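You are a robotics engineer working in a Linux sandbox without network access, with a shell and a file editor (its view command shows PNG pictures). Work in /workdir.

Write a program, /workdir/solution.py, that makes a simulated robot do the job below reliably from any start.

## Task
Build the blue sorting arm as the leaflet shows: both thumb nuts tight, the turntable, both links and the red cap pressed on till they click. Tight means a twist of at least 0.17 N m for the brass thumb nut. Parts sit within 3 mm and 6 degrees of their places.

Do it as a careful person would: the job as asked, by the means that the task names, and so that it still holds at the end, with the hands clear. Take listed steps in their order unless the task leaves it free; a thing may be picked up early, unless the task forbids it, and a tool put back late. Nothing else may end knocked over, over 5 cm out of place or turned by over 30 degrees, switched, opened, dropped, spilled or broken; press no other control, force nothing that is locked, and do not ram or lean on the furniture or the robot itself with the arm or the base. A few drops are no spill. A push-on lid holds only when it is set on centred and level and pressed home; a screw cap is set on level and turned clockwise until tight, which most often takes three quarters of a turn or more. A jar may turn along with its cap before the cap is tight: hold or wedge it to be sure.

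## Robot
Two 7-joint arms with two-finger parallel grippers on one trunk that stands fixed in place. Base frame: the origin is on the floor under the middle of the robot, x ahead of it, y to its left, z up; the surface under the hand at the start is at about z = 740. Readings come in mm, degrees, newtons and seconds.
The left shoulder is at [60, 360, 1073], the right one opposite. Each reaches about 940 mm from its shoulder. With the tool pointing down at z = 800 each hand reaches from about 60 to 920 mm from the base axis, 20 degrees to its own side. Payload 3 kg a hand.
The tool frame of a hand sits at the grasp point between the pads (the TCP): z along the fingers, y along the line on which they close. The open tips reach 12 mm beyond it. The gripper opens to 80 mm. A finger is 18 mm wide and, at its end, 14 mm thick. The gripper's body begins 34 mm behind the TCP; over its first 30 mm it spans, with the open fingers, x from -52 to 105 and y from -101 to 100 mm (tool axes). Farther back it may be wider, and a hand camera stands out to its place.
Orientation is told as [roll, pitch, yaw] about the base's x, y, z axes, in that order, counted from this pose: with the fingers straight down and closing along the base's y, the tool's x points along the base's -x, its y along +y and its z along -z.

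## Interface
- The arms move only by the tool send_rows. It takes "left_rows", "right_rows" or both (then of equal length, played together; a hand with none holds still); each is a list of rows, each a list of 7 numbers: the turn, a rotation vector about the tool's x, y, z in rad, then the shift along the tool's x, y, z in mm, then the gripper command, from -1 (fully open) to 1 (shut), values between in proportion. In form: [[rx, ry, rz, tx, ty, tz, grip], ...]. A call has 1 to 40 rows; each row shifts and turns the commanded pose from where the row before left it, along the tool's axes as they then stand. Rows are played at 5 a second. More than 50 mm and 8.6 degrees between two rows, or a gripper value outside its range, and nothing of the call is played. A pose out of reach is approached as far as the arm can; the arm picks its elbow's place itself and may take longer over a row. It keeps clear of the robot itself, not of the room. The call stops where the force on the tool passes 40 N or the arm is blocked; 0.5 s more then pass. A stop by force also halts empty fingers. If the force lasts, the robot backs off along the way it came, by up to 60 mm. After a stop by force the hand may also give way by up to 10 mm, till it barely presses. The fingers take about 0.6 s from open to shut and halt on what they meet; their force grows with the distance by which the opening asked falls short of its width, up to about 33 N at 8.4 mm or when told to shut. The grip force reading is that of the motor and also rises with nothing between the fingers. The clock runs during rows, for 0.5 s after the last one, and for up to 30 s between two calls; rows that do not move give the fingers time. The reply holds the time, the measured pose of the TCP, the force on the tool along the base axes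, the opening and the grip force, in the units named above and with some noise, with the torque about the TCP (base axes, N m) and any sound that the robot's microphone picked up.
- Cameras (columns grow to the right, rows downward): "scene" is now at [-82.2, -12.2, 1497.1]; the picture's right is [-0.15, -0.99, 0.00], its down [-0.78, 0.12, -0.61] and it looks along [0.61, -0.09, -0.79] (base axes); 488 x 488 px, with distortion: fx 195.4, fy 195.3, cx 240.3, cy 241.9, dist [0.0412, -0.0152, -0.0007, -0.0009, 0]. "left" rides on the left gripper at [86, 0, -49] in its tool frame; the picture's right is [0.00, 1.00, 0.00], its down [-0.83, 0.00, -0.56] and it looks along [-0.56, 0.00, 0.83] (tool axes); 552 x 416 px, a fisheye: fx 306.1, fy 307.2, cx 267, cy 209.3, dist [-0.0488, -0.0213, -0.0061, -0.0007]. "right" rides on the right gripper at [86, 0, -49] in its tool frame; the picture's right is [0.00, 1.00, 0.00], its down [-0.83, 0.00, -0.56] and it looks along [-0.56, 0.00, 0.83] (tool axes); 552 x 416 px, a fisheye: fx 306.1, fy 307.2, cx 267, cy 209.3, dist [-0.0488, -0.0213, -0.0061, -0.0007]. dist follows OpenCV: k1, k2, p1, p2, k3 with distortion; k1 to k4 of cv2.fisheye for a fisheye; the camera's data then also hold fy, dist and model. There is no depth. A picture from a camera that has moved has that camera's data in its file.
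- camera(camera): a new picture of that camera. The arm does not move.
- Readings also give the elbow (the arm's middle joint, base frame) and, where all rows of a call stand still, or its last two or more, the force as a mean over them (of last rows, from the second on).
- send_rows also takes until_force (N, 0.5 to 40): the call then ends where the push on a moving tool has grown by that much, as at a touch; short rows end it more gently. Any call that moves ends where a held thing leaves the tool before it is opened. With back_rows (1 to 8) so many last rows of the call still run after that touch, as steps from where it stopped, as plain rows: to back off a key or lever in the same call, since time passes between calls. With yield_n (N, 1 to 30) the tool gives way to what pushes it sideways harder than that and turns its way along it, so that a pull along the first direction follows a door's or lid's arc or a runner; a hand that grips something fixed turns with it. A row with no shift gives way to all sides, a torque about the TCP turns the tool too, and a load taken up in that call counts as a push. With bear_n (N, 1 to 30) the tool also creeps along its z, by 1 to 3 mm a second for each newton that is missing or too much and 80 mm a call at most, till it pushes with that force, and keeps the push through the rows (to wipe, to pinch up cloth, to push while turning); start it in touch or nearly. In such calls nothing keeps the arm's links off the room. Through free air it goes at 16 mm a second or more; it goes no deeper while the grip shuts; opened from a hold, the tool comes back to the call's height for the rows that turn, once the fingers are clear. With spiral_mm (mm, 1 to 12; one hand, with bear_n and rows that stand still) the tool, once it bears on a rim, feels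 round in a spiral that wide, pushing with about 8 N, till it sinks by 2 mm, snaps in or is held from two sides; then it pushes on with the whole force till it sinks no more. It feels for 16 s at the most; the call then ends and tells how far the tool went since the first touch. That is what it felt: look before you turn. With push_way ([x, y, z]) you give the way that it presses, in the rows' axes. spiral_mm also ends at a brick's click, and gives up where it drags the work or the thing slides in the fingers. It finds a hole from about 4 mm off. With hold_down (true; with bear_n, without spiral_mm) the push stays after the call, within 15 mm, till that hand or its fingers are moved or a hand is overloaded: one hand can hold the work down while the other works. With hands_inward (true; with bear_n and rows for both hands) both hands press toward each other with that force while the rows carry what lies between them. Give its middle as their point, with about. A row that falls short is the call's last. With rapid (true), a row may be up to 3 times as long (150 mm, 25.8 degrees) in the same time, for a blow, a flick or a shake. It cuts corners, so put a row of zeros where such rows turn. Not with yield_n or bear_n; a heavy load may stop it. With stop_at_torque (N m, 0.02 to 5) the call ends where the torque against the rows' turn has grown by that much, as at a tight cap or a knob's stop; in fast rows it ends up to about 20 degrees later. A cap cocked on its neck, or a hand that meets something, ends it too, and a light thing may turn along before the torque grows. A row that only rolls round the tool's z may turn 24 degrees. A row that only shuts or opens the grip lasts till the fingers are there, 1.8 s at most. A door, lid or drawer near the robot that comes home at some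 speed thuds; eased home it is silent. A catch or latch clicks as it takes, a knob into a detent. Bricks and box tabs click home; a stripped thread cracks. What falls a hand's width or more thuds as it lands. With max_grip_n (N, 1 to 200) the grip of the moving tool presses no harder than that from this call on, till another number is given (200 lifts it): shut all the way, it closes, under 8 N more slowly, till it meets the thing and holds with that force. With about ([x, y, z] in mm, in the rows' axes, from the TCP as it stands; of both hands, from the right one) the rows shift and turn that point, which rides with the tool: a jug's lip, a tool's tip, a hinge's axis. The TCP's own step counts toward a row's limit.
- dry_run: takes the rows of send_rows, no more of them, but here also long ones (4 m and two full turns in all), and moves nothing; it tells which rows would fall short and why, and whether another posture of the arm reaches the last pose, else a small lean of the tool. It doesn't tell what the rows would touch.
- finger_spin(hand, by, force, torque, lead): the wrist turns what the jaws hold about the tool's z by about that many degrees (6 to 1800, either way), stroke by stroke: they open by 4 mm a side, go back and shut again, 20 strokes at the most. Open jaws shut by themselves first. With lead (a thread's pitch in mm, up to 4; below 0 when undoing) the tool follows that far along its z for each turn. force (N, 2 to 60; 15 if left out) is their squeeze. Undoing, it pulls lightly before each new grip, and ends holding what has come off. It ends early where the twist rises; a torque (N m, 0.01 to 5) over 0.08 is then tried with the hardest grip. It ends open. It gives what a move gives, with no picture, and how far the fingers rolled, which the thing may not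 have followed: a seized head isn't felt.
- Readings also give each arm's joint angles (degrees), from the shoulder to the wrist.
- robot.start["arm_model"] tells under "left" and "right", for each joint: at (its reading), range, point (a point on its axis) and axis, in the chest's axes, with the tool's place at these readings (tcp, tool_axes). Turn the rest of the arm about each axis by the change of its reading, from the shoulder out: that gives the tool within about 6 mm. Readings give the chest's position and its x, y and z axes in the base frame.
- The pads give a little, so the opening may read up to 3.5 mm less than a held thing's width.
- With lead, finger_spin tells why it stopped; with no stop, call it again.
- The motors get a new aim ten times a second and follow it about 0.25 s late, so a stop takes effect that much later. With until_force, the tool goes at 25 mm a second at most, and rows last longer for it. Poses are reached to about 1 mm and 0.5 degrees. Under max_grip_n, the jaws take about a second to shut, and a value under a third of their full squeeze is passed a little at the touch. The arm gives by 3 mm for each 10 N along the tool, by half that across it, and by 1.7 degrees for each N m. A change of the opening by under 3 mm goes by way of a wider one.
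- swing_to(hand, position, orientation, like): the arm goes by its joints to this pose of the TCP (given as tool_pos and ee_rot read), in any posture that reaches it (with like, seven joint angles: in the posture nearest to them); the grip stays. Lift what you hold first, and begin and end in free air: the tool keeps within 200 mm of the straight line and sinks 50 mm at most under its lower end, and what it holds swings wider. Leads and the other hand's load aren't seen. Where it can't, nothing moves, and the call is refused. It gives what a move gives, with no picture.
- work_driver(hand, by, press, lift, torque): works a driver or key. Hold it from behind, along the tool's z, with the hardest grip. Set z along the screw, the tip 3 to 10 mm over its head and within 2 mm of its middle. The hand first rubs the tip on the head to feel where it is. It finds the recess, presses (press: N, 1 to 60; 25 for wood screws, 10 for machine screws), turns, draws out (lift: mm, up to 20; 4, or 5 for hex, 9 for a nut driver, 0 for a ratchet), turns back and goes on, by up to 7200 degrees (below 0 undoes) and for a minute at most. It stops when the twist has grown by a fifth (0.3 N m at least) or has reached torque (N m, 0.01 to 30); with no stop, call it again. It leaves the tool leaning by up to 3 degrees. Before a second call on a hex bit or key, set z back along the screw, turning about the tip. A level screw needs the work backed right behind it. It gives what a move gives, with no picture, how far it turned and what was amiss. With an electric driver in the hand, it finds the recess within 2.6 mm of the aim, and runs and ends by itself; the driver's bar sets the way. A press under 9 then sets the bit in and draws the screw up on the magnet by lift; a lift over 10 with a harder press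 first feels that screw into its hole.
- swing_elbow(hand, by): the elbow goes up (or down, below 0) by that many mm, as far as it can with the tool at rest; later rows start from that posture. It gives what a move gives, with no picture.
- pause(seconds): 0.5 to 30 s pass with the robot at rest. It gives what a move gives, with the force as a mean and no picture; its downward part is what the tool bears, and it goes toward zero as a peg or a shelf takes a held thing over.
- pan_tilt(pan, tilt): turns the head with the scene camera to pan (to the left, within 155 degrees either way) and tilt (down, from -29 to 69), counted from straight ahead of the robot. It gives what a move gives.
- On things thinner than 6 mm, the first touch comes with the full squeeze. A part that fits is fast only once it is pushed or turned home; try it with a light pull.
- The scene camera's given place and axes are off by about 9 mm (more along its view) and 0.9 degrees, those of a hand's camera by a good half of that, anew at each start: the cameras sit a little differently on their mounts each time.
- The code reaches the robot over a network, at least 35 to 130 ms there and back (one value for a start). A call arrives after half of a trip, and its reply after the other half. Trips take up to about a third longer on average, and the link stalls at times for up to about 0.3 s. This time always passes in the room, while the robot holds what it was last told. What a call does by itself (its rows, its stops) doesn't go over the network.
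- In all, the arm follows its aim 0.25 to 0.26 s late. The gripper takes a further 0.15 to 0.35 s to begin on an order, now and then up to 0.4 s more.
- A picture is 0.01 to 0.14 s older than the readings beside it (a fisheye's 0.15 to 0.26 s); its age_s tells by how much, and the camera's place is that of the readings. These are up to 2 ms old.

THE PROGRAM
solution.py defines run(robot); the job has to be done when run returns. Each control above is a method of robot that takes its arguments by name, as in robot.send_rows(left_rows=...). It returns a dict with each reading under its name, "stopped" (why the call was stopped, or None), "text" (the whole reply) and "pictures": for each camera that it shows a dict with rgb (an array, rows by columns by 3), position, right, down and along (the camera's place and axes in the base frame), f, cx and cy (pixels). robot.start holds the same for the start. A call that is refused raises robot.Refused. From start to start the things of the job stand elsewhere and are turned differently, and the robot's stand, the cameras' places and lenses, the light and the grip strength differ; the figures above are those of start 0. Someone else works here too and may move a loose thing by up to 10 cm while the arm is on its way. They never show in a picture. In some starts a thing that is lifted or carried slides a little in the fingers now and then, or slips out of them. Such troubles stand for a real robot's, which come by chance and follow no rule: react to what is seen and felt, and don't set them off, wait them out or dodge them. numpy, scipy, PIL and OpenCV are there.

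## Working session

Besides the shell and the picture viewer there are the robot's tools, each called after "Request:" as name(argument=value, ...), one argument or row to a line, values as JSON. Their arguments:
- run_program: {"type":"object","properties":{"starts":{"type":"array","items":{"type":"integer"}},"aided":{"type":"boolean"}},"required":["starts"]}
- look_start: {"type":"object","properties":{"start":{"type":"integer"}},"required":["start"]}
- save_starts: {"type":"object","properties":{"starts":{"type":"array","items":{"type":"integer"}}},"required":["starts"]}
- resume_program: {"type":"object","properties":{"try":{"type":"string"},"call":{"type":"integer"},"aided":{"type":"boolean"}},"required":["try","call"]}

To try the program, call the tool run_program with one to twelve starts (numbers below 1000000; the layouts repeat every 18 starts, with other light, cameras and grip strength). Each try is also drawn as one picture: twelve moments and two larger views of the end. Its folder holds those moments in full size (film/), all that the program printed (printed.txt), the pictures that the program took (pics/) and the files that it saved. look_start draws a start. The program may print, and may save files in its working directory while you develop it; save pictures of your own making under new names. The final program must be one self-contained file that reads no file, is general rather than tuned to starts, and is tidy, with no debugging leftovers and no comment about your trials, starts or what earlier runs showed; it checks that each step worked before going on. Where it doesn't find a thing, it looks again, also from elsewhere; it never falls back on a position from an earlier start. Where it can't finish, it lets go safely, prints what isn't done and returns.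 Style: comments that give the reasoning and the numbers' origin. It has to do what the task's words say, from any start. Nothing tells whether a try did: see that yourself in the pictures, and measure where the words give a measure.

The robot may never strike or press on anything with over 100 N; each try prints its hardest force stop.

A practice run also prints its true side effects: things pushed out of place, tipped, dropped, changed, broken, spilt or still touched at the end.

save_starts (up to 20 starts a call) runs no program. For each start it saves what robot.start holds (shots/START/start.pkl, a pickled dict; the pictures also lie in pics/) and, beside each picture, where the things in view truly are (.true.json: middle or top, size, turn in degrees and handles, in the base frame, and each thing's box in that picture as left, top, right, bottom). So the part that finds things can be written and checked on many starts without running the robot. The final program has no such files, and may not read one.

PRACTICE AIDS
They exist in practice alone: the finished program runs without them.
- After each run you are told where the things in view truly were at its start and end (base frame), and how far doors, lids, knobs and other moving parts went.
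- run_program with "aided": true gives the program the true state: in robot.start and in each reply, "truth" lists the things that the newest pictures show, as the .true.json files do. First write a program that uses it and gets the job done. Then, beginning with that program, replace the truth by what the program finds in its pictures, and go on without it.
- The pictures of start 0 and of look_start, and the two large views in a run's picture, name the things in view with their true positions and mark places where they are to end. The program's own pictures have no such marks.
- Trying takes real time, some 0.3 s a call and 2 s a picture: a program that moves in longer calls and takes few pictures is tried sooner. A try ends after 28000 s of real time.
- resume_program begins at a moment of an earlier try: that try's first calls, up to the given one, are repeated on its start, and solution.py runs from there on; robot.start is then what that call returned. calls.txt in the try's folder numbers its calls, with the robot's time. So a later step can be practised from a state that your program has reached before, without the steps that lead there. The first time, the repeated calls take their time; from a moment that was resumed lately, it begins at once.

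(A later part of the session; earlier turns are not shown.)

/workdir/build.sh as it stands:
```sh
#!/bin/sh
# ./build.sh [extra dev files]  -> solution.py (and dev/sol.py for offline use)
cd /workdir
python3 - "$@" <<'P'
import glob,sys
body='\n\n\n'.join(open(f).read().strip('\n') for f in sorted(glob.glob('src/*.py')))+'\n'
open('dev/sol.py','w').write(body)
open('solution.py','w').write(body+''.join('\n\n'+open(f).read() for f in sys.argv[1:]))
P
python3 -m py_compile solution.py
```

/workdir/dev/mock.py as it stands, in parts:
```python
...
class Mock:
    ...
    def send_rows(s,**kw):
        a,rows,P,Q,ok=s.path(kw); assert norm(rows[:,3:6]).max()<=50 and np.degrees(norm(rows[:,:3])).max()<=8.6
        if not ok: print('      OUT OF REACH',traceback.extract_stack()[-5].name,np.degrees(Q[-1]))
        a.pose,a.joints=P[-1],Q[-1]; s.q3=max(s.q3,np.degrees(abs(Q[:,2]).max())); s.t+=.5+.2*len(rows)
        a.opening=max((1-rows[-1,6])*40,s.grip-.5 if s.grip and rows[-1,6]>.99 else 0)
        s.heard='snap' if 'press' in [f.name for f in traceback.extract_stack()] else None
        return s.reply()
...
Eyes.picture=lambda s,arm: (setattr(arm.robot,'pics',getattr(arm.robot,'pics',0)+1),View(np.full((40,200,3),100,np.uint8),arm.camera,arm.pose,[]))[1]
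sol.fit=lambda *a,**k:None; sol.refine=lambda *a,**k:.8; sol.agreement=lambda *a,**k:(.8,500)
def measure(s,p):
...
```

Request:
resume_program(
  try="028_start28",
  call=508,
  aided=true,
)

```text
start 28: the program ran to its end; ended at 1424 s after 268 calls; force stops 0; side effects: none; picture: runs/032_start28/film.png
truly, at the start (base frame, mm): large servo middle [667.0, -113.0, 773.0], turned 42.0 degrees; white clamp plate middle [515.0, 240.0, 759.0], turned -90.0 degrees; blue side plate middle [730.0, 305.0, 778.0], turned -90.0 degrees; small servo middle [650.0, 298.0, 763.0], turned -180.0 degrees; blue side plate middle [730.0, 250.0, 778.0], turned -90.0 degrees; small servo middle [650.0, 218.0, 763.0], turned 0.0 degrees; blue bridge middle [503.0, -260.0, 757.0], turned 28.0 degrees; round electromagnet middle [459.0, -339.0, 772.0], turned -81.0 degrees; wooden magnet head middle [452.0, -166.0, 759.0], turned -126.0 degrees; blue forearm middle [701.0, -230.0, 786.0], turned -90.0 degrees; brass thumb nut middle [461.0, 160.0, 749.0], turned 145.0 degrees; brass thumb nut middle [574.0, 412.0, 747.0], turned -28.0 degrees; blue turntable middle [520.0, -140.0, 759.0], turned -90.0 degrees; blue forked link middle [745.0, 190.0, 791.0], turned -180.0 degrees; blue forked link middle [745.0, 140.0, 791.0], turned 0.0 degrees; red end cap middle [823.0, -173.0, 747.0], turned 60.0 degrees
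truly, at the end (base frame, mm): large servo middle [679.0, 5.0, 781.0], turned -90.0 degrees; white clamp plate middle [669.0, 5.0, 796.0], turned -90.0 degrees; blue side plate middle [670.0, 37.0, 834.0], turned -91.0 degrees; small servo middle [670.0, 40.0, 837.0], turned 179.0 degrees; blue side plate middle [668.0, -27.0, 834.0], turned -91.0 degrees; small servo middle [668.0, -30.0, 837.0], turned -1.0 degrees; blue bridge middle [670.0, 5.0, 861.0], turned 89.0 degrees; round electromagnet middle [559.0, 5.0, 840.0], turned -38.0 degrees; wooden magnet head middle [559.0, 4.0, 843.0], turned 179.0 degrees; blue forearm middle [611.0, 5.0, 887.0], turned -91.0 degrees; brass thumb nut middle [669.0, 61.0, 805.0], turned 47.0 degrees; brass thumb nut middle [669.0, -51.0, 805.0], turned -86.0 degrees; blue turntable middle [669.0, 5.0, 809.0], turned -91.0 degrees; blue forked link middle [670.0, 57.0, 877.0], turned 179.0 degrees; blue forked link middle [668.0, -47.0, 877.0], turned -1.0 degrees; red end cap middle [559.0, 5.0, 871.0], turned 153.0 degrees
red cap: the right hand has no clear way there
red cap: it is not to be seen
[]
```

```bash
cd /workdir && cut -c1-210 runs/032_start28/log.txt | grep -v "      #" | head -120
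```

```text
[1040.6]       dry right hand would fall short: row 13 (row 13: the arm would meet the other arm; short by 4.0 mm and 1.0 degrees; no clear posture reaches the last pose
[1040.6]       dry right hand would fall short: row 12, 13, 14, 15, 16 (row 12: the arm would meet the other arm; short by 10.0 mm and 1.0 degrees; no clear posture reac
[1040.6]       dry right hand would fall short: row 13, 14, 15, 16, 17 (row 13: the arm would meet the other arm; short by 10.0 mm and 1.0 degrees; no clear posture reac
[1040.6]       dry right hand would fall short: row 16, 17, 18, 19, 20 (row 16: the arm would meet the other arm; short by 18.0 mm and 0.0 degrees; no clear posture reac
[1044.6]       swing right True [ 18. -25. -12. 140. -19.  47.  11.] 
[1044.6]       swing right False [ 25.  -5.   6. 131. -17.  20.  25.] 
[1053.3]   hold v1 [0.95, 0.93] TWO change [-1.7  0.2 -0.4  0.1 -1.1  0.8] err [0.5 0.7 0. ] tilt 1/90 yaw -4/267
[1069.9]   pushed click 
         -7.8,0.5/0.2 
         -8.6,1.9/-0.0 
         -9.6,0.4/-0.3 
         -8.6,1.7/-0.1 
         -8.6,1.6/-0.0 -3.2,1.6/0.1 -1.3,1.5/0.1 -1.5,1.5/-0.1 1.7,1.5/0.6 3.1,1.6/1.2! 0.9,0.8/-0.5!
[1079.5]   verify v3 True 0.80 [ 1.9  1.2 -0.3 -1.4  0.5 -2. ] err [-0.5  0.1  0. ] tilt 1/92 yaw -2/268 base [668.3   4.8  -0. ]
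[1079.5] == electromagnet #545
[1091.9]   measure v5 electromagnet True 0.72 [ 458.9 -338.8  740.6   -0.     0.4  165.6] err [-0.3  0.2 -0.2] tilt 0/0 yaw 166/9
[1091.9]   take right w 5.0 tcp [-0.  0. 36.] tilt 0 yaw 46 cost 1.7 home
[1106.7]   taken o 5.0 miss [-0.1 -0.   0.7  0.   0.1  0. ]
[1111.1]   hold v7 [0.84, 0.84]  change [-0.2  0.1  0.3  0.1 -2.8  0. ] err [ 0.1 -0.8 -0.3] tilt 3/0 yaw -90/53
[1111.1]   seat at [558.3   4.7 808.5   0.   -0.  -90. ] tilt 0 #564
[1120.2]   seated short 0.3  [-0.8 -0.   0.3 -0.   0.1  0.3]
[1131.0]   verify v9 True 0.75 [-1.4 -0.5  0.8 -0.6  1.  -0. ] err [ 0.1 -0.5 -0.3] tilt 1/0 yaw -0/53 base [669.1   4.9  -0. ]
[1131.0] == wooden head #579
[1135.9]   measure v11 wooden head True 0.87 [ 456.4 -170.2  745.5  -25.6    0.2   54.1] err [ 0.1 -0.4 -0. ] tilt 26/25 yaw 54/-36
[1135.9]   take right w 26.0 tcp [-0.  0. 26.] tilt 26 yaw 144 cost 1.4 home
[1150.8]   taken o 25.5 miss [ 0.2 -0.  -0.2  0.  -0.1 -0. ]
[1154.1]   hold v13 [0.94, 0.94]  change [-0.5  0.   0.   0.7 -0.7  0. ] err [-0.3  1.2  0. ] tilt 1/1 yaw 90/-89
[1154.1]   seat at [558.3   4.6 828.    0.   -0.   90. ] tilt 0 #596
[1164.8]   seated short 0.0  [ 0.2 -0.4  0.  -0.   0.  -0.2]
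[1172.8]   verify v15 True 0.84 [ 0.  -0.9  1.2 -0.2  0.6  0.5] err [-0.1 -0.1  0.3] tilt 0/0 yaw 0/270 base [669.    5.1  -0. ]
[1172.8] == forearm #609
[1180.6]   measure v17 forearm True 0.76 [ 650.  -229.7  755.9   -0.2   -0.3   -0.1] err [-0.1  0.2 -0.3] tilt 0/0 yaw -0/0
[1180.6]   take right w 28.0 tcp [65.   0.  34.5] tilt 0 yaw -0 cost 0.9 home
[1194.5]   taken o 27.5 miss [ 0.3  0.   0.3  0.   0.  -0. ]
[1198.6]   hold v19 [0.78, 0.78]  change [ 0.4  0.3 -1.4 -0.1  0.2 -0.2] err [-0.7  0.1  0.9] tilt 0/1 yaw 0/0
[1198.6]   seat at [558.5   4.3 858.   -0.    0.   -0. ] tilt 0 #628
[1205.7]   seated short 0.6  [ 0.9  0.8  0.6 -0.1 -0.1 -0.1]
[1215.8]   verify v21 True 0.78 [ 0.9  0.7  0.1 -1.8 -0.3 -1.3] err [-1.  -0.3  0.1] tilt 2/0 yaw -1/0 base [668.7   4.8   0. ]
[1215.8] == red cap #640
[1226.8]   measure v23 red cap True 0.70 [ 823.1 -173.   754.1 -180.     1.  -122.9] err [0.1 0.1 0.7] tilt 179/180 yaw -123/150
[1226.8]   take right w 16.0 tcp [ 5.5 -0.  -1. ] tilt 1 yaw 177 cost 4.7 STOPOVER [ 518.8 -195.3  759.8] steep 180
[1226.8] PRINT red cap: the right hand has no clear way there
[1226.8] == red cap #646
[1238.7]   measure v25 red cap True 0.62 [ 823.  -173.   754.3 -180.     1.1 -145.1] err [0.1 0.1 1. ] tilt 179/180 yaw -145/150
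[1238.7]   take right w 16.0 tcp [-0.   0.  -4.5] tilt 1 yaw -25 cost 4.0 STOPOVER [ 518.8 -195.3  759.8] steep 180
[1260.0]   taken o 15.4 miss [-0.   0.   0.2 -0.   0.1 -0. ]
[1267.1]   hold v27 [0.89, 0.89]  change [-1.2  0.   0.7  0.3  1.4 -0. ] err [0.7 1.3 0.9] tilt 179/179 yaw -120/235
[1270.9]   lowered [-0.1  0.4 -3.   0.  -0.1  0.1] tilt 2
[1275.2] == red cap #670
[1278.7]   measure v29 red cap True 0.87 [ 517.8 -196.2  764.1  180.     0.9  -13.5] err [-0.3 -0.2  1.7] tilt 179/180 yaw -13/235
[1278.7]   take left w 16.0 tcp [-7.1  0.  -0.1] tilt 44 yaw 167 cost 6.8 STOPOVER [ 512.4 -195.3  755. ] steep 90
[1294.4]       swing left True [ 14.  -5.  -0. 132. -35.  45. -50.] 
[1297.2]       swing left True [ 61.  28.  -8. 111. -76.  25. -71.] 
[1309.6]   taken o 14.6 miss [-0.2  0.  -0.1 -0.  -0.   0. ]
[1320.3]   hold v31 [0.8, 0.85]  change [-0.3  0.2  0.   0.1 -0.3  0.1] err [-1.4  0.6  1.2] tilt 114/115 yaw -180/45
[1324.2]   lowered [-2.1 -0.4 -0.  -0.  -0.1 -0.3] tilt 21
[1328.7] == red cap #699
[1333.0]       swing left True [ 16.  -0.  -2. 126. -11.  49.  24.] 
[1335.0]       swing left True [-27. -38.   2. 153.   1.  65. -26.] 
[1342.0]   measure v33 red cap False 0.01 None 
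[1342.0] PRINT red cap: it is not to be seen
[1342.0] == red cap #711
[1342.0]   find [('red cap', array([ 519.6, -195.7,  758.8]))]
[1362.7]   measure v39 red cap True 0.61 [ 529.3 -246.4  757.1    0.    89.2  -89. ] err [-0.6  1.3  0.2] tilt 89/88 yaw -89/95
[1366.1]   measure v41 red cap True 0.61 [ 529.9 -246.6  756.9   -0.    86.7  -87.5] err [0.2 1.1 0.3] tilt 87/88 yaw -87/95
[1366.1]   take right w 16.0 tcp [ 8.5 -0.  15.3] tilt 27 yaw 93 cost 7.1 home
[1381.1]   taken o 15.1 miss [-0.5  0.   0.7  0.   0.1  0. ]
[1386.2]   hold v43 [0.85, 0.86]  change [ 0.2  0.1 -0.3  0.1 -0.7  0.2] err [-0.3  0.4  0. ] tilt 1/2 yaw 180/243
[1386.2]   seat at [ 557.9    3.9  864.     0.     0.  -180. ] tilt 60 #746
[1395.5]   seated short 1.2  [-0.3 -0.6  1.2  0.   0.2  0.1]
[1398.2]   pressed click [-1.2 -1.1  0.2 -0.1  0.8  0.2]
[1411.7]       swing right True [  38.   27.    2.  100.   -1.   53. -100.] 
[1412.9]   verify v45 True 0.91 [ 0.5 -0.1  0.7 -0.4 -0.1  0. ] err [ 0.1 -0.5 -0.9] tilt 0/0 yaw -0/243 base [669.    4.9  -0.1]
[1423.6] PRINT []
[1423.6] end, cpu 50 pictures 48
```

```bash
cd /workdir && ./build.sh dev/log.py && cd dev && sed -i "s/s.heard='snap' if 'press' in \[f.name for f in traceback.extract_stack()\] else None/s.heard='snap' if {'press','push_on'}\&{f.name for f in traceback.extract_stack()} else None/; s/^sol.fit=lambda/sol.slid=lambda part,gripped,*a:(.7,gripped); sol.fit=lambda/" mock.py && export OMP_NUM_THREADS=1 OPENBLAS_NUM_THREADS=1; (timeout 500 python3 mock.py 0 9 > /tmp/a.txt 2>&1 &); timeout 500 python3 mock.py 14 3; sleep 5; cat /tmp/a.txt
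```

```text
layout 14 left [] t 696 calls 447 pics 118 swings 6 q3 49 cpu 28
layout 3 left [] t 717 calls 456 pics 118 swings 7 q3 44 cpu 29
layout 0 left [] t 741 calls 469 pics 118 swings 12 q3 48 cpu 30
```

```bash
cd /workdir && sleep 20; cat /tmp/a.txt
```

```text
layout 0 left [] t 741 calls 469 pics 118 swings 12 q3 48 cpu 30
layout 9 left [] t 715 calls 454 pics 118 swings 7 q3 43 cpu 34
```

Request:
run_program(
  starts=[54,55,56,57,58,59,61,63,64,67,68,70],
  aided=true,
)

```text
start 54: the program ran to its end; ended at 1393 s after 683 calls; force stops 0; side effects: none; picture: runs/033_start54/film.png
truly, at the start (base frame, mm): large servo middle [349.0, -84.0, 764.0], turned -28.0 degrees; white clamp plate middle [415.0, 140.0, 759.0], turned -90.0 degrees; blue side plate middle [630.0, 205.0, 778.0], turned -90.0 degrees; small servo middle [550.0, 198.0, 763.0], turned -180.0 degrees; blue side plate middle [630.0, 150.0, 778.0], turned -90.0 degrees; small servo middle [550.0, 117.0, 763.0], turned 0.0 degrees; blue bridge middle [400.0, -414.0, 757.0], turned 109.0 degrees; round electromagnet middle [609.0, -260.0, 780.0], turned -106.0 degrees; wooden magnet head middle [504.0, -244.0, 764.0], turned -39.0 degrees; blue forearm middle [521.0, -361.0, 761.0], turned 87.0 degrees; brass thumb nut middle [548.0, 287.0, 747.0], turned 15.0 degrees; brass thumb nut middle [410.0, -122.0, 756.0], turned 180.0 degrees; blue turntable middle [390.0, -296.0, 759.0], turned -8.0 degrees; blue forked link middle [645.0, 90.0, 791.0], turned 180.0 degrees; blue forked link middle [645.0, 40.0, 791.0], turned 0.0 degrees; red end cap middle [664.0, -156.0, 756.0], turned 36.0 degrees
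truly, at the end (base frame, mm): large servo middle [579.0, -96.0, 781.0], turned -90.0 degrees; white clamp plate middle [568.0, -96.0, 796.0], turned -90.0 degrees; blue side plate middle [569.0, -64.0, 834.0], turned -90.0 degrees; small servo middle [569.0, -61.0, 837.0], turned 179.0 degrees; blue side plate middle [569.0, -128.0, 834.0], turned -90.0 degrees; small servo middle [569.0, -131.0, 837.0], turned 1.0 degrees; blue bridge middle [569.0, -96.0, 861.0], turned 90.0 degrees; round electromagnet middle [459.0, -95.0, 840.0], turned -83.0 degrees; wooden magnet head middle [460.0, -96.0, 843.0], turned -1.0 degrees; blue forearm middle [510.0, -96.0, 887.0], turned -90.0 degrees; brass thumb nut middle [569.0, -152.0, 805.0], turned -93.0 degrees; brass thumb nut middle [569.0, -40.0, 805.0], turned -142.0 degrees; blue turntable middle [569.0, -96.0, 809.0], turned 90.0 degrees; blue forked link middle [569.0, -44.0, 877.0], turned 179.0 degrees; blue forked link middle [569.0, -148.0, 877.0], turned 1.0 degrees; red end cap middle [459.0, -95.0, 871.0], turned -124.0 degrees
The sorting arm is built.

start 55: the program ran to its end; ended at 1361 s after 727 calls; force stops 0; side effects: none; picture: runs/033_start55/film.png
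truly, at the start (base frame, mm): large servo middle [436.0, -96.0, 773.0], turned -95.0 degrees; white clamp plate middle [465.0, 140.0, 759.0], turned -90.0 degrees; blue side plate middle [680.0, 205.0, 778.0], turned -90.0 degrees; small servo middle [600.0, 198.0, 763.0], turned 180.0 degrees; blue side plate middle [680.0, 150.0, 778.0], turned -90.0 degrees; small servo middle [600.0, 117.0, 763.0], turned 0.0 degrees; blue bridge middle [431.0, -347.0, 757.0], turned -101.0 degrees; round electromagnet middle [399.0, -251.0, 772.0], turned 156.0 degrees; wooden magnet head middle [535.0, -386.0, 764.0], turned 70.0 degrees; blue forearm middle [651.0, -330.0, 786.0], turned -90.0 degrees; brass thumb nut middle [583.0, 30.0, 756.0], turned 5.0 degrees; brass thumb nut middle [469.0, 16.0, 756.0], turned 94.0 degrees; blue turntable middle [470.0, -240.0, 759.0], turned -90.0 degrees; blue forked link middle [695.0, 90.0, 791.0], turned 180.0 degrees; blue forked link middle [695.0, 40.0, 791.0], turned 0.0 degrees; red end cap middle [542.0, 21.0, 756.0], turned -162.0 degrees
truly, at the end (base frame, mm): large servo middle [629.0, -95.0, 781.0], turned -90.0 degrees; white clamp plate middle [619.0, -95.0, 796.0], turned -89.0 degrees; blue side plate middle [619.0, -62.0, 834.0], turned -90.0 degrees; small servo middle [619.0, -60.0, 837.0], turned 180.0 degrees; blue side plate middle [619.0, -127.0, 834.0], turned -89.0 degrees; small servo middle [619.0, -130.0, 837.0], turned 1.0 degrees; blue bridge middle [619.0, -95.0, 861.0], turned -90.0 degrees; round electromagnet middle [509.0, -95.0, 840.0], turned -174.0 degrees; wooden magnet head middle [509.0, -96.0, 843.0], turned 91.0 degrees; blue forearm middle [560.0, -95.0, 887.0], turned -90.0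 degrees; brass thumb nut middle [619.0, -39.0, 805.0], turned -82.0 degrees; brass thumb nut middle [619.0, -151.0, 805.0], turned 50.0 degrees; blue turntable middle [619.0, -95.0, 809.0], turned -89.0 degrees; blue forked link middle [619.0, -43.0, 877.0], turned 180.0 degrees; blue forked link middle [619.0, -147.0, 877.0], turned 1.0 degrees; red end cap middle [509.0, -95.0, 871.0], turned -69.0 degrees
left thumb nut: it did not come tight
The sorting arm is built.

start 56: the program ran to its end; ended at 1281 s after 643 calls; force stops 0; side effects: none; picture: runs/033_start56/film.png
truly, at the start (base frame, mm): large servo middle [522.0, -126.0, 773.0], turned 90.0 degrees; white clamp plate middle [465.0, 240.0, 759.0], turned -90.0 degrees; blue side plate middle [680.0, 305.0, 778.0], turned -90.0 degrees; small servo middle [600.0, 298.0, 763.0], turned -180.0 degrees; blue side plate middle [680.0, 250.0, 778.0], turned -90.0 degrees; small servo middle [600.0, 217.0, 763.0], turned 0.0 degrees; blue bridge middle [510.0, -329.0, 757.0], turned 90.0 degrees; round electromagnet middle [391.0, -273.0, 772.0], turned -121.0 degrees; wooden magnet head middle [431.0, -349.0, 760.0], turned -144.0 degrees; blue forearm middle [651.0, -230.0, 786.0], turned -90.0 degrees; brass thumb nut middle [539.0, 195.0, 756.0], turned -167.0 degrees; brass thumb nut middle [421.0, 45.0, 756.0], turned -177.0 degrees; blue turntable middle [446.0, -31.0, 759.0], turned -94.0 degrees; blue forked link middle [695.0, 190.0, 791.0], turned -180.0 degrees; blue forked link middle [695.0, 140.0, 791.0], turned 0.0 degrees; red end cap middle [442.0, -187.0, 756.0], turned -16.0 degrees
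truly, at the end (base frame, mm): large servo middle [629.0, 4.0, 781.0], turned -91.0 degrees; white clamp plate middle [619.0, 4.0, 796.0], turned -91.0 degrees; blue side plate middle [619.0, 37.0, 834.0], turned -90.0 degrees; small servo middle [618.0, 39.0, 837.0], turned 179.0 degrees; blue side plate middle [619.0, -28.0, 834.0], turned -90.0 degrees; small servo middle [619.0, -31.0, 837.0], turned 1.0 degrees; blue bridge middle [618.0, 4.0, 861.0], turned 90.0 degrees; round electromagnet middle [509.0, 5.0, 840.0], turned -105.0 degrees; wooden magnet head middle [509.0, 5.0, 843.0], turned -1.0 degrees; blue forearm middle [559.0, 5.0, 887.0], turned -90.0 degrees; brass thumb nut middle [619.0, 60.0, 805.0], turned -154.0 degrees; brass thumb nut middle [618.0, -52.0, 805.0], turned 132.0 degrees; blue turntable middle [619.0, 4.0, 809.0], turned -90.0 degrees; blue forked link middle [618.0, 57.0, 877.0], turned 179.0 degrees; blue forked link middle [619.0, -48.0, 877.0], turned 1.0 degrees; red end cap middle [509.0, 5.0, 871.0], turned -85.0 degrees
left link: it has moved since it was measured
The sorting arm is built.

start 57: the program ran to its end; ended at 1359 s after 695 calls; force stops 0; side effects: none; picture: runs/033_start57/film.png
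truly, at the start (base frame, mm): large servo middle [559.0, -119.0, 773.0], turned 139.0 degrees; white clamp plate middle [415.0, 240.0, 759.0], turned -90.0 degrees; blue side plate middle [630.0, 305.0, 778.0], turned -90.0 degrees; small servo middle [550.0, 298.0, 763.0], turned -180.0 degrees; blue side plate middle [630.0, 250.0, 778.0], turned -90.0 degrees; small servo middle [550.0, 217.0, 763.0], turned 0.0 degrees; blue bridge middle [406.0, -244.0, 757.0], turned -179.0 degrees; round electromagnet middle [332.0, -293.0, 772.0], turned -52.0 degrees; wooden magnet head middle [333.0, 107.0, 753.0], turned -1.0 degrees; blue forearm middle [601.0, -230.0, 786.0], turned -90.0 degrees; brass thumb nut middle [410.0, 8.0, 756.0], turned 164.0 degrees; brass thumb nut middle [547.0, 157.0, 756.0], turned 172.0 degrees; blue turntable middle [419.0, -157.0, 759.0], turned 91.0 degrees; blue forked link middle [645.0, 190.0, 791.0], turned -180.0 degrees; blue forked link middle [645.0, 140.0, 791.0], turned 0.0 degrees; red end cap middle [339.0, -37.0, 747.0], turned -168.0 degrees
truly, at the end (base frame, mm): large servo middle [578.0, 5.0, 781.0], turned -89.0 degrees; white clamp plate middle [569.0, 6.0, 796.0], turned -90.0 degrees; blue side plate middle [568.0, 38.0, 834.0], turned -88.0 degrees; small servo middle [568.0, 40.0, 837.0], turned -180.0 degrees; blue side plate middle [570.0, -27.0, 834.0], turned -88.0 degrees; small servo middle [570.0, -30.0, 837.0], turned 1.0 degrees; blue bridge middle [569.0, 6.0, 861.0], turned -88.0 degrees; round electromagnet middle [458.0, 5.0, 840.0], turned -19.0 degrees; wooden magnet head middle [458.0, 5.0, 843.0], turned 0.0 degrees; blue forearm middle [509.0, 5.0, 887.0], turned -90.0 degrees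; brass thumb nut middle [568.0, -51.0, 805.0], turned 133.0 degrees; brass thumb nut middle [568.0, 61.0, 805.0], turned 85.0 degrees; blue turntable middle [568.0, 5.0, 809.0], turned 92.0 degrees; blue forked link middle [568.0, 58.0, 877.0], turned -180.0 degrees; blue forked link middle [570.0, -47.0, 877.0], turned 1.0 degrees; red end cap middle [458.0, 5.0, 871.0], turned 34.0 degrees
right thumb nut: it is not to be seen
The sorting arm is built.

start 58: the program ran to its end; ended at 1219 s after 646 calls; force stops 0; side effects: none; picture: runs/033_start58/film.png
truly, at the start (base frame, mm): large servo middle [541.0, 15.0, 773.0], turned -66.0 degrees; white clamp plate middle [515.0, 140.0, 759.0], turned -90.0 degrees; blue side plate middle [730.0, 205.0, 778.0], turned -90.0 degrees; small servo middle [650.0, 198.0, 763.0], turned -180.0 degrees; blue side plate middle [730.0, 150.0, 778.0], turned -90.0 degrees; small servo middle [650.0, 117.0, 763.0], turned 0.0 degrees; blue bridge middle [472.0, -440.0, 757.0], turned 80.0 degrees; round electromagnet middle [678.0, 35.0, 780.0], turned -64.0 degrees; wooden magnet head middle [660.0, -220.0, 764.0], turned -90.0 degrees; blue forearm middle [668.0, -441.0, 761.0], turned -162.0 degrees; brass thumb nut middle [456.0, 136.0, 747.0], turned -84.0 degrees; brass thumb nut middle [462.0, -70.0, 751.0], turned 46.0 degrees; blue turntable middle [534.0, -278.0, 759.0], turned 165.0 degrees; blue forked link middle [745.0, 90.0, 791.0], turned 180.0 degrees; blue forked link middle [745.0, 40.0, 791.0], turned 0.0 degrees; red end cap middle [611.0, 32.0, 756.0], turned 65.0 degrees
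truly, at the end (base frame, mm): white clamp plate middle [668.0, -95.0, 796.0], turned -91.0 degrees; blue side plate middle [669.0, -63.0, 834.0], turned -91.0 degrees; small servo middle [669.0, -60.0, 837.0], turned 178.0 degrees; blue side plate middle [668.0, -128.0, 834.0], turned -91.0 degrees; small servo middle [668.0, -131.0, 837.0], turned -1.0 degrees; blue bridge middle [669.0, -96.0, 861.0], turned 89.0 degrees; round electromagnet middle [678.0, 35.0, 780.0], turned -64.0 degrees; wooden magnet head middle [660.0, -220.0, 764.0], turned -90.0 degrees; blue forearm middle [668.0, -442.0, 761.0], turned -162.0 degrees; brass thumb nut middle [668.0, -152.0, 805.0], turned 143.0 degrees; brass thumb nut middle [669.0, -40.0, 805.0], turned 113.0 degrees; blue turntable middle [669.0, -95.0, 809.0], turned -91.0 degrees; blue forked link middle [745.0, 90.0, 791.0], turned 180.0 degrees; blue forked link middle [667.0, -148.0, 877.0], turned -1.0 degrees; red end cap middle [611.0, 32.0, 756.0], turned 65.0 degrees; white arm base middle [633.0, -95.0, 782.0], turned -91.0 degrees
left thumb nut: the right hand has no clear way there
left link: the right hand has no clear way out
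left link: the right hand has no clear way out
left link: the right hand has no clear way out
left link: the right hand has no clear way out
left link: the right hand has no clear way out
left link: it has moved since it was measured
left link: it has moved since it was measured
left link: it has moved since it was measured
left link: it has moved since it was measured
left link: it has moved since it was measured
left link: it has moved since it was measured
left link: the right hand has no clear way out
clearing the hands: the right hand has no clear way out
clearing the hands: the right hand has no clear way out
clearing the hands: the right hand has no clear way out
Not done: left link, electromagnet, wooden head, forearm, red cap

start 59: the program ran to its end; ended at 1428 s after 758 calls; force stops 0; side effects: none; picture: runs/033_start59/film.png
truly, at the start (base frame, mm): large servo middle [432.0, 178.0, 750.0], turned -4.0 degrees; white clamp plate middle [515.0, 290.0, 759.0], turned -90.0 degrees; blue side plate middle [730.0, 355.0, 778.0], turned -90.0 degrees; small servo middle [650.0, 348.0, 763.0], turned -180.0 degrees; blue side plate middle [730.0, 300.0, 778.0], turned -90.0 degrees; small servo middle [650.0, 268.0, 763.0], turned 0.0 degrees; blue bridge middle [472.0, -218.0, 757.0], turned 132.0 degrees; round electromagnet middle [607.0, -278.0, 780.0], turned -2.0 degrees; wooden magnet head middle [576.0, -198.0, 764.0], turned 134.0 degrees; blue forearm middle [701.0, -180.0, 786.0], turned -90.0 degrees; brass thumb nut middle [671.0, 183.0, 756.0], turned -160.0 degrees; brass thumb nut middle [733.0, 411.0, 747.0], turned 114.0 degrees; blue turntable middle [520.0, -90.0, 759.0], turned -90.0 degrees; blue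 forked link middle [745.0, 240.0, 791.0], turned -180.0 degrees; blue forked link middle [745.0, 190.0, 791.0], turned 0.0 degrees; red end cap middle [572.0, -249.0, 756.0], turned -68.0 degrees
truly, at the end (base frame, mm): large servo middle [679.0, 54.0, 781.0], turned -90.0 degrees; white clamp plate middle [669.0, 55.0, 796.0], turned -90.0 degrees; blue side plate middle [669.0, 87.0, 834.0], turned -90.0 degrees; small servo middle [669.0, 90.0, 837.0], turned 180.0 degrees; blue side plate middle [669.0, 22.0, 834.0], turned -90.0 degrees; small servo middle [669.0, 20.0, 837.0], turned 0.0 degrees; blue bridge middle [669.0, 55.0, 861.0], turned 90.0 degrees; round electromagnet middle [558.0, 54.0, 840.0], turned 27.0 degrees; wooden magnet head middle [559.0, 54.0, 843.0], turned 180.0 degrees; blue forearm middle [610.0, 53.0, 887.0], turned -90.0 degrees; brass thumb nut middle [669.0, 110.0, 805.0], turned 77.0 degrees; brass thumb nut middle [668.0, -2.0, 805.0], turned 78.0 degrees; blue turntable middle [669.0, 54.0, 809.0], turned -90.0 degrees; blue forked link middle [669.0, 107.0, 877.0], turned 180.0 degrees; blue forked link middle [669.0, 2.0, 877.0], turned 0.0 degrees; red end cap middle [558.0, 54.0, 871.0], turned -136.0 degrees
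The sorting arm is built.

start 61: the program ran to its end; ended at 1484 s after 740 calls; force stops 0; side effects: none; picture: runs/033_start61/film.png
truly, at the start (base frame, mm): large servo middle [454.0, 436.0, 750.0], turned 32.0 degrees; white clamp plate middle [365.0, 290.0, 759.0], turned -90.0 degrees; blue side plate middle [580.0, 355.0, 778.0], turned -90.0 degrees; small servo middle [500.0, 348.0, 763.0], turned -180.0 degrees; blue side plate middle [580.0, 300.0, 778.0], turned -90.0 degrees; small servo middle [500.0, 267.0, 763.0], turned 0.0 degrees; blue bridge middle [394.0, -258.0, 757.0], turned -96.0 degrees; round electromagnet middle [646.0, -110.0, 780.0], turned 135.0 degrees; wooden magnet head middle [326.0, 165.0, 764.0], turned -76.0 degrees; blue forearm middle [551.0, -180.0, 786.0], turned -90.0 degrees; brass thumb nut middle [309.0, 315.0, 749.0], turned -6.0 degrees; brass thumb nut middle [307.0, 101.0, 752.0], turned -88.0 degrees; blue turntable middle [324.0, -164.0, 759.0], turned -174.0 degrees; blue forked link middle [595.0, 240.0, 791.0], turned -180.0 degrees; blue forked link middle [595.0, 190.0, 791.0], turned 0.0 degrees; red end cap middle [307.0, -246.0, 747.0], turned 61.0 degrees
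truly, at the end (base frame, mm): large servo middle [528.0, 57.0, 781.0], turned -88.0 degrees; white clamp plate middle [518.0, 57.0, 796.0], turned -89.0 degrees; blue side plate middle [517.0, 89.0, 834.0], turned -88.0 degrees; small servo middle [517.0, 92.0, 837.0], turned -179.0 degrees; blue side plate middle [520.0, 25.0, 834.0], turned -88.0 degrees; small servo middle [520.0, 22.0, 837.0], turned 2.0 degrees; blue bridge middle [518.0, 57.0, 861.0], turned -88.0 degrees; round electromagnet middle [408.0, 55.0, 840.0], turned -165.0 degrees; wooden magnet head middle [408.0, 54.0, 843.0], turned -89.0 degrees; blue forearm middle [459.0, 56.0, 887.0], turned -88.0 degrees; brass thumb nut middle [519.0, 1.0, 805.0], turned -148.0 degrees; brass thumb nut middle [517.0, 113.0, 805.0], turned 150.0 degrees; blue turntable middle [518.0, 57.0, 809.0], turned -88.0 degrees; blue forked link middle [516.0, 109.0, 877.0], turned -179.0 degrees; blue forked link middle [520.0, 5.0, 877.0], turned 2.0 degrees; red end cap middle [408.0, 55.0, 871.0], turned -164.0 degrees
right thumb nut: the right hand has no clear way there
red cap: the red cap is not where it was
The sorting arm is built.

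start 63: the program ran to its end; ended at 1266 s after 626 calls; force stops 0; side effects: none; picture: runs/033_start63/film.png
truly, at the start (base frame, mm): large servo middle [616.0, 40.0, 773.0], turned -114.0 degrees; white clamp plate middle [565.0, 140.0, 759.0], turned -90.0 degrees; blue side plate middle [780.0, 205.0, 778.0], turned -90.0 degrees; small servo middle [700.0, 198.0, 763.0], turned 180.0 degrees; blue side plate middle [780.0, 150.0, 778.0], turned -90.0 degrees; small servo middle [700.0, 117.0, 763.0], turned 0.0 degrees; blue bridge middle [611.0, -364.0, 757.0], turned -115.0 degrees; round electromagnet middle [555.0, -129.0, 780.0], turned 30.0 degrees; wooden magnet head middle [493.0, -114.0, 755.0], turned 87.0 degrees; blue forearm middle [751.0, -330.0, 786.0], turned -90.0 degrees; brass thumb nut middle [584.0, 288.0, 747.0], turned 101.0 degrees; brass thumb nut middle [512.0, 2.0, 751.0], turned -108.0 degrees; blue turntable middle [544.0, -236.0, 759.0], turned -172.0 degrees; blue forked link middle [795.0, 90.0, 791.0], turned 180.0 degrees; blue forked link middle [795.0, 40.0, 791.0], turned 0.0 degrees; red end cap middle [557.0, -90.0, 756.0], turned 44.0 degrees
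truly, at the end (base frame, mm): large servo middle [729.0, -95.0, 781.0], turned -90.0 degrees; white clamp plate middle [720.0, -95.0, 796.0], turned -90.0 degrees; blue side plate middle [762.0, 92.0, 762.0], turned 3.0 degrees; small servo middle [700.0, 198.0, 763.0], turned 180.0 degrees; blue side plate middle [720.0, -127.0, 834.0], turned -89.0 degrees; small servo middle [700.0, 117.0, 763.0], turned 0.0 degrees; blue bridge middle [611.0, -364.0, 757.0], turned -115.0 degrees; round electromagnet middle [555.0, -129.0, 780.0], turned 30.0 degrees; wooden magnet head middle [493.0, -114.0, 755.0], turned 87.0 degrees; blue forearm middle [751.0, -330.0, 786.0], turned -90.0 degrees; brass thumb nut middle [720.0, -151.0, 805.0], turned 83.0 degrees; brass thumb nut middle [720.0, -39.0, 805.0], turned -48.0 degrees; blue turntable middle [719.0, -95.0, 809.0], turned -89.0 degrees; blue forked link middle [795.0, 90.0, 791.0], turned -180.0 degrees; blue forked link middle [795.0, 40.0, 791.0], turned 0.0 degrees; red end cap middle [557.0, -90.0, 756.0], turned 44.0 degrees
large servo: it slipped out of the fingers
left side plate: it slipped out of the fingers
left side plate: there is no grip on it
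left side plate: there is no grip on it
left side plate: there is no grip on it
left side plate: there is no grip on it
left side plate: there is no grip on it
left side plate: there is no grip on it
left side plate: there is no grip on it
left side plate: there is no grip on it
left side plate: there is no grip on it
left side plate: there is no grip on it
left side plate: there is no grip on it
Not done: left side plate, right small servo, left small servo, bridge, right link, left link, electromagnet, wooden head, forearm, red cap

start 64: the program ran to its end; ended at 1578 s after 784 calls; force stops 0; side effects: none; picture: runs/033_start64/film.png
truly, at the start (base frame, mm): large servo middle [667.0, -113.0, 773.0], turned 42.0 degrees; white clamp plate middle [515.0, 240.0, 759.0], turned -90.0 degrees; blue side plate middle [730.0, 305.0, 778.0], turned -90.0 degrees; small servo middle [650.0, 298.0, 763.0], turned 180.0 degrees; blue side plate middle [730.0, 250.0, 778.0], turned -90.0 degrees; small servo middle [650.0, 217.0, 763.0], turned 0.0 degrees; blue bridge middle [503.0, -260.0, 757.0], turned 28.0 degrees; round electromagnet middle [459.0, -339.0, 772.0], turned -81.0 degrees; wooden magnet head middle [452.0, -166.0, 759.0], turned -126.0 degrees; blue forearm middle [701.0, -230.0, 786.0], turned -90.0 degrees; brass thumb nut middle [461.0, 160.0, 749.0], turned 145.0 degrees; brass thumb nut middle [575.0, 412.0, 747.0], turned -28.0 degrees; blue turntable middle [520.0, -140.0, 759.0], turned -90.0 degrees; blue forked link middle [745.0, 190.0, 791.0], turned 180.0 degrees; blue forked link middle [745.0, 140.0, 791.0], turned 0.0 degrees; red end cap middle [823.0, -173.0, 747.0], turned 60.0 degrees
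truly, at the end (base frame, mm): large servo middle [679.0, 4.0, 781.0], turned -90.0 degrees; white clamp plate middle [669.0, 3.0, 796.0], turned -90.0 degrees; blue side plate middle [669.0, 36.0, 834.0], turned -90.0 degrees; small servo middle [669.0, 39.0, 837.0], turned -180.0 degrees; blue side plate middle [669.0, -28.0, 834.0], turned -90.0 degrees; small servo middle [669.0, -31.0, 837.0], turned 0.0 degrees; blue bridge middle [669.0, 4.0, 861.0], turned 90.0 degrees; round electromagnet middle [559.0, 4.0, 840.0], turned -35.0 degrees; wooden magnet head middle [559.0, 4.0, 843.0], turned 178.0 degrees; blue forearm middle [610.0, 5.0, 887.0], turned -90.0 degrees; brass thumb nut middle [669.0, 60.0, 805.0], turned -2.0 degrees; brass thumb nut middle [668.0, -52.0, 805.0], turned -90.0 degrees; blue turntable middle [669.0, 4.0, 809.0], turned -90.0 degrees; blue forked link middle [669.0, 56.0, 877.0], turned -180.0 degrees; blue forked link middle [670.0, -48.0, 877.0], turned 0.0 degrees; red end cap middle [559.0, 4.0, 871.0], turned -81.0 degrees
red cap: the red cap is not where it was
red cap: the right hand was stopped on its way (stopped in row 21 (right hand): the arm was blocked; the commanded pose is now the measured one)
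The sorting arm is built.

start 67: the program ran to its end; ended at 1419 s after 739 calls; force stops 0; side effects: none; picture: runs/033_start67/film.png
truly, at the start (base frame, mm): large servo middle [604.0, 264.0, 769.0], turned 19.0 degrees; white clamp plate middle [515.0, 140.0, 759.0], turned -90.0 degrees; blue side plate middle [730.0, 205.0, 778.0], turned -90.0 degrees; small servo middle [650.0, 198.0, 763.0], turned -180.0 degrees; blue side plate middle [730.0, 150.0, 778.0], turned -90.0 degrees; small servo middle [650.0, 118.0, 763.0], turned 0.0 degrees; blue bridge middle [545.0, -362.0, 757.0], turned 59.0 degrees; round electromagnet middle [491.0, -82.0, 780.0], turned 147.0 degrees; wooden magnet head middle [660.0, -220.0, 764.0], turned -90.0 degrees; blue forearm middle [701.0, -330.0, 786.0], turned -90.0 degrees; brass thumb nut middle [536.0, 261.0, 747.0], turned -62.0 degrees; brass thumb nut middle [570.0, 153.0, 756.0], turned -54.0 degrees; blue turntable middle [546.0, -231.0, 759.0], turned 107.0 degrees; blue forked link middle [745.0, 90.0, 791.0], turned -180.0 degrees; blue forked link middle [745.0, 40.0, 791.0], turned 0.0 degrees; red end cap middle [446.0, -256.0, 747.0], turned -97.0 degrees
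truly, at the end (base frame, mm): large servo middle [679.0, -95.0, 781.0], turned -90.0 degrees; white clamp plate middle [668.0, -95.0, 796.0], turned -90.0 degrees; blue side plate middle [668.0, -62.0, 834.0], turned -89.0 degrees; small servo middle [669.0, -60.0, 837.0], turned -180.0 degrees; blue side plate middle [670.0, -127.0, 834.0], turned -89.0 degrees; small servo middle [670.0, -130.0, 837.0], turned 0.0 degrees; blue bridge middle [669.0, -95.0, 861.0], turned 91.0 degrees; round electromagnet middle [558.0, -95.0, 840.0], turned 135.0 degrees; wooden magnet head middle [559.0, -95.0, 843.0], turned -90.0 degrees; blue forearm middle [610.0, -94.0, 887.0], turned -90.0 degrees; brass thumb nut middle [669.0, -151.0, 805.0], turned -123.0 degrees; brass thumb nut middle [669.0, -39.0, 805.0], turned -108.0 degrees; blue turntable middle [669.0, -95.0, 809.0], turned 91.0 degrees; blue forked link middle [668.0, -42.0, 877.0], turned -180.0 degrees; blue forked link middle [670.0, -147.0, 877.0], turned 0.0 degrees; red end cap middle [558.0, -95.0, 871.0], turned 69.0 degrees
right small servo: the right small servo is not where it was
The sorting arm is built.

start 68: the program ran to its end; ended at 1423 s after 716 calls; force stops 0; side effects: none; picture: runs/033_start68/film.png
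truly, at the start (base frame, mm): large servo middle [488.0, 227.0, 764.0], turned 174.0 degrees; white clamp plate middle [565.0, 190.0, 759.0], turned -90.0 degrees; blue side plate middle [780.0, 255.0, 778.0], turned -90.0 degrees; small servo middle [700.0, 248.0, 763.0], turned -180.0 degrees; blue side plate middle [780.0, 200.0, 778.0], turned -90.0 degrees; small servo middle [700.0, 168.0, 763.0], turned 0.0 degrees; blue bridge middle [624.0, -369.0, 757.0], turned 18.0 degrees; round electromagnet middle [599.0, 75.0, 780.0], turned -63.0 degrees; wooden magnet head middle [495.0, -350.0, 755.0], turned 33.0 degrees; blue forearm middle [768.0, -380.0, 761.0], turned -97.0 degrees; brass thumb nut middle [878.0, 201.0, 747.0], turned -125.0 degrees; brass thumb nut middle [496.0, 165.0, 747.0], turned 160.0 degrees; blue turntable middle [526.0, -146.0, 759.0], turned 125.0 degrees; blue forked link middle [795.0, 140.0, 791.0], turned -180.0 degrees; blue forked link middle [795.0, 90.0, 791.0], turned 0.0 degrees; red end cap middle [639.0, -264.0, 756.0], turned -93.0 degrees
truly, at the end (base frame, mm): large servo middle [727.0, -40.0, 781.0], turned -87.0 degrees; white clamp plate middle [717.0, -40.0, 796.0], turned -88.0 degrees; blue side plate middle [716.0, -8.0, 834.0], turned -88.0 degrees; small servo middle [716.0, -6.0, 837.0], turned -178.0 degrees; blue side plate middle [718.0, -73.0, 834.0], turned -88.0 degrees; small servo middle [718.0, -76.0, 837.0], turned 3.0 degrees; blue bridge middle [718.0, -41.0, 861.0], turned 92.0 degrees; round electromagnet middle [607.0, -44.0, 840.0], turned -89.0 degrees; wooden magnet head middle [607.0, -45.0, 843.0], turned 92.0 degrees; blue forearm middle [658.0, -42.0, 887.0], turned -88.0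 degrees; brass thumb nut middle [719.0, -97.0, 805.0], turned -156.0 degrees; brass thumb nut middle [715.0, 15.0, 805.0], turned 75.0 degrees; blue turntable middle [717.0, -41.0, 809.0], turned 92.0 degrees; blue forked link middle [715.0, 12.0, 877.0], turned -178.0 degrees; blue forked link middle [719.0, -93.0, 877.0], turned 3.0 degrees; red end cap middle [607.0, -44.0, 871.0], turned -132.0 degrees
large servo: the right hand has no clear way there
right side plate: the left side plate is not where it was
right link: the left link is not where it was
The sorting arm is built.

start 70: the program ran to its end; ended at 1416 s after 786 calls; force stops 0; side effects: none; picture: runs/033_start70/film.png
truly, at the start (base frame, mm): large servo middle [433.0, 391.0, 764.0], turned 27.0 degrees; white clamp plate middle [415.0, 240.0, 759.0], turned -90.0 degrees; blue side plate middle [630.0, 305.0, 778.0], turned -90.0 degrees; small servo middle [550.0, 298.0, 763.0], turned -180.0 degrees; blue side plate middle [630.0, 250.0, 778.0], turned -90.0 degrees; small servo middle [550.0, 217.0, 763.0], turned 0.0 degrees; blue bridge middle [469.0, -334.0, 757.0], turned -9.0 degrees; round electromagnet middle [355.0, 16.0, 772.0], turned -112.0 degrees; wooden magnet head middle [574.0, -136.0, 764.0], turned 96.0 degrees; blue forearm middle [601.0, -230.0, 786.0], turned -90.0 degrees; brass thumb nut middle [556.0, 353.0, 751.0], turned 163.0 degrees; brass thumb nut middle [487.0, 163.0, 756.0], turned 26.0 degrees; blue turntable middle [376.0, -137.0, 759.0], turned -93.0 degrees; blue forked link middle [645.0, 190.0, 791.0], turned -180.0 degrees; blue forked link middle [645.0, 140.0, 791.0], turned 0.0 degrees; red end cap middle [357.0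, 142.0, 748.0], turned -85.0 degrees
truly, at the end (base frame, mm): large servo middle [577.0, 5.0, 781.0], turned -90.0 degrees; white clamp plate middle [568.0, 5.0, 796.0], turned -90.0 degrees; blue side plate middle [567.0, 38.0, 834.0], turned -90.0 degrees; small servo middle [568.0, 41.0, 837.0], turned 179.0 degrees; blue side plate middle [567.0, -27.0, 834.0], turned -90.0 degrees; small servo middle [568.0, -29.0, 837.0], turned 0.0 degrees; blue bridge middle [567.0, 6.0, 861.0], turned 90.0 degrees; round electromagnet middle [458.0, 5.0, 840.0], turned -64.0 degrees; wooden magnet head middle [458.0, 6.0, 843.0], turned 89.0 degrees; blue forearm middle [509.0, 5.0, 887.0], turned -90.0 degrees; brass thumb nut middle [568.0, -51.0, 805.0], turned -46.0 degrees; brass thumb nut middle [568.0, 61.0, 805.0], turned -2.0 degrees; blue turntable middle [567.0, 5.0, 809.0], turned -90.0 degrees; blue forked link middle [568.0, 58.0, 877.0], turned 179.0 degrees; blue forked link middle [568.0, -47.0, 877.0], turned 0.0 degrees; red end cap middle [458.0, 5.0, 871.0], turned 61.0 degrees
The sorting arm is built.
```

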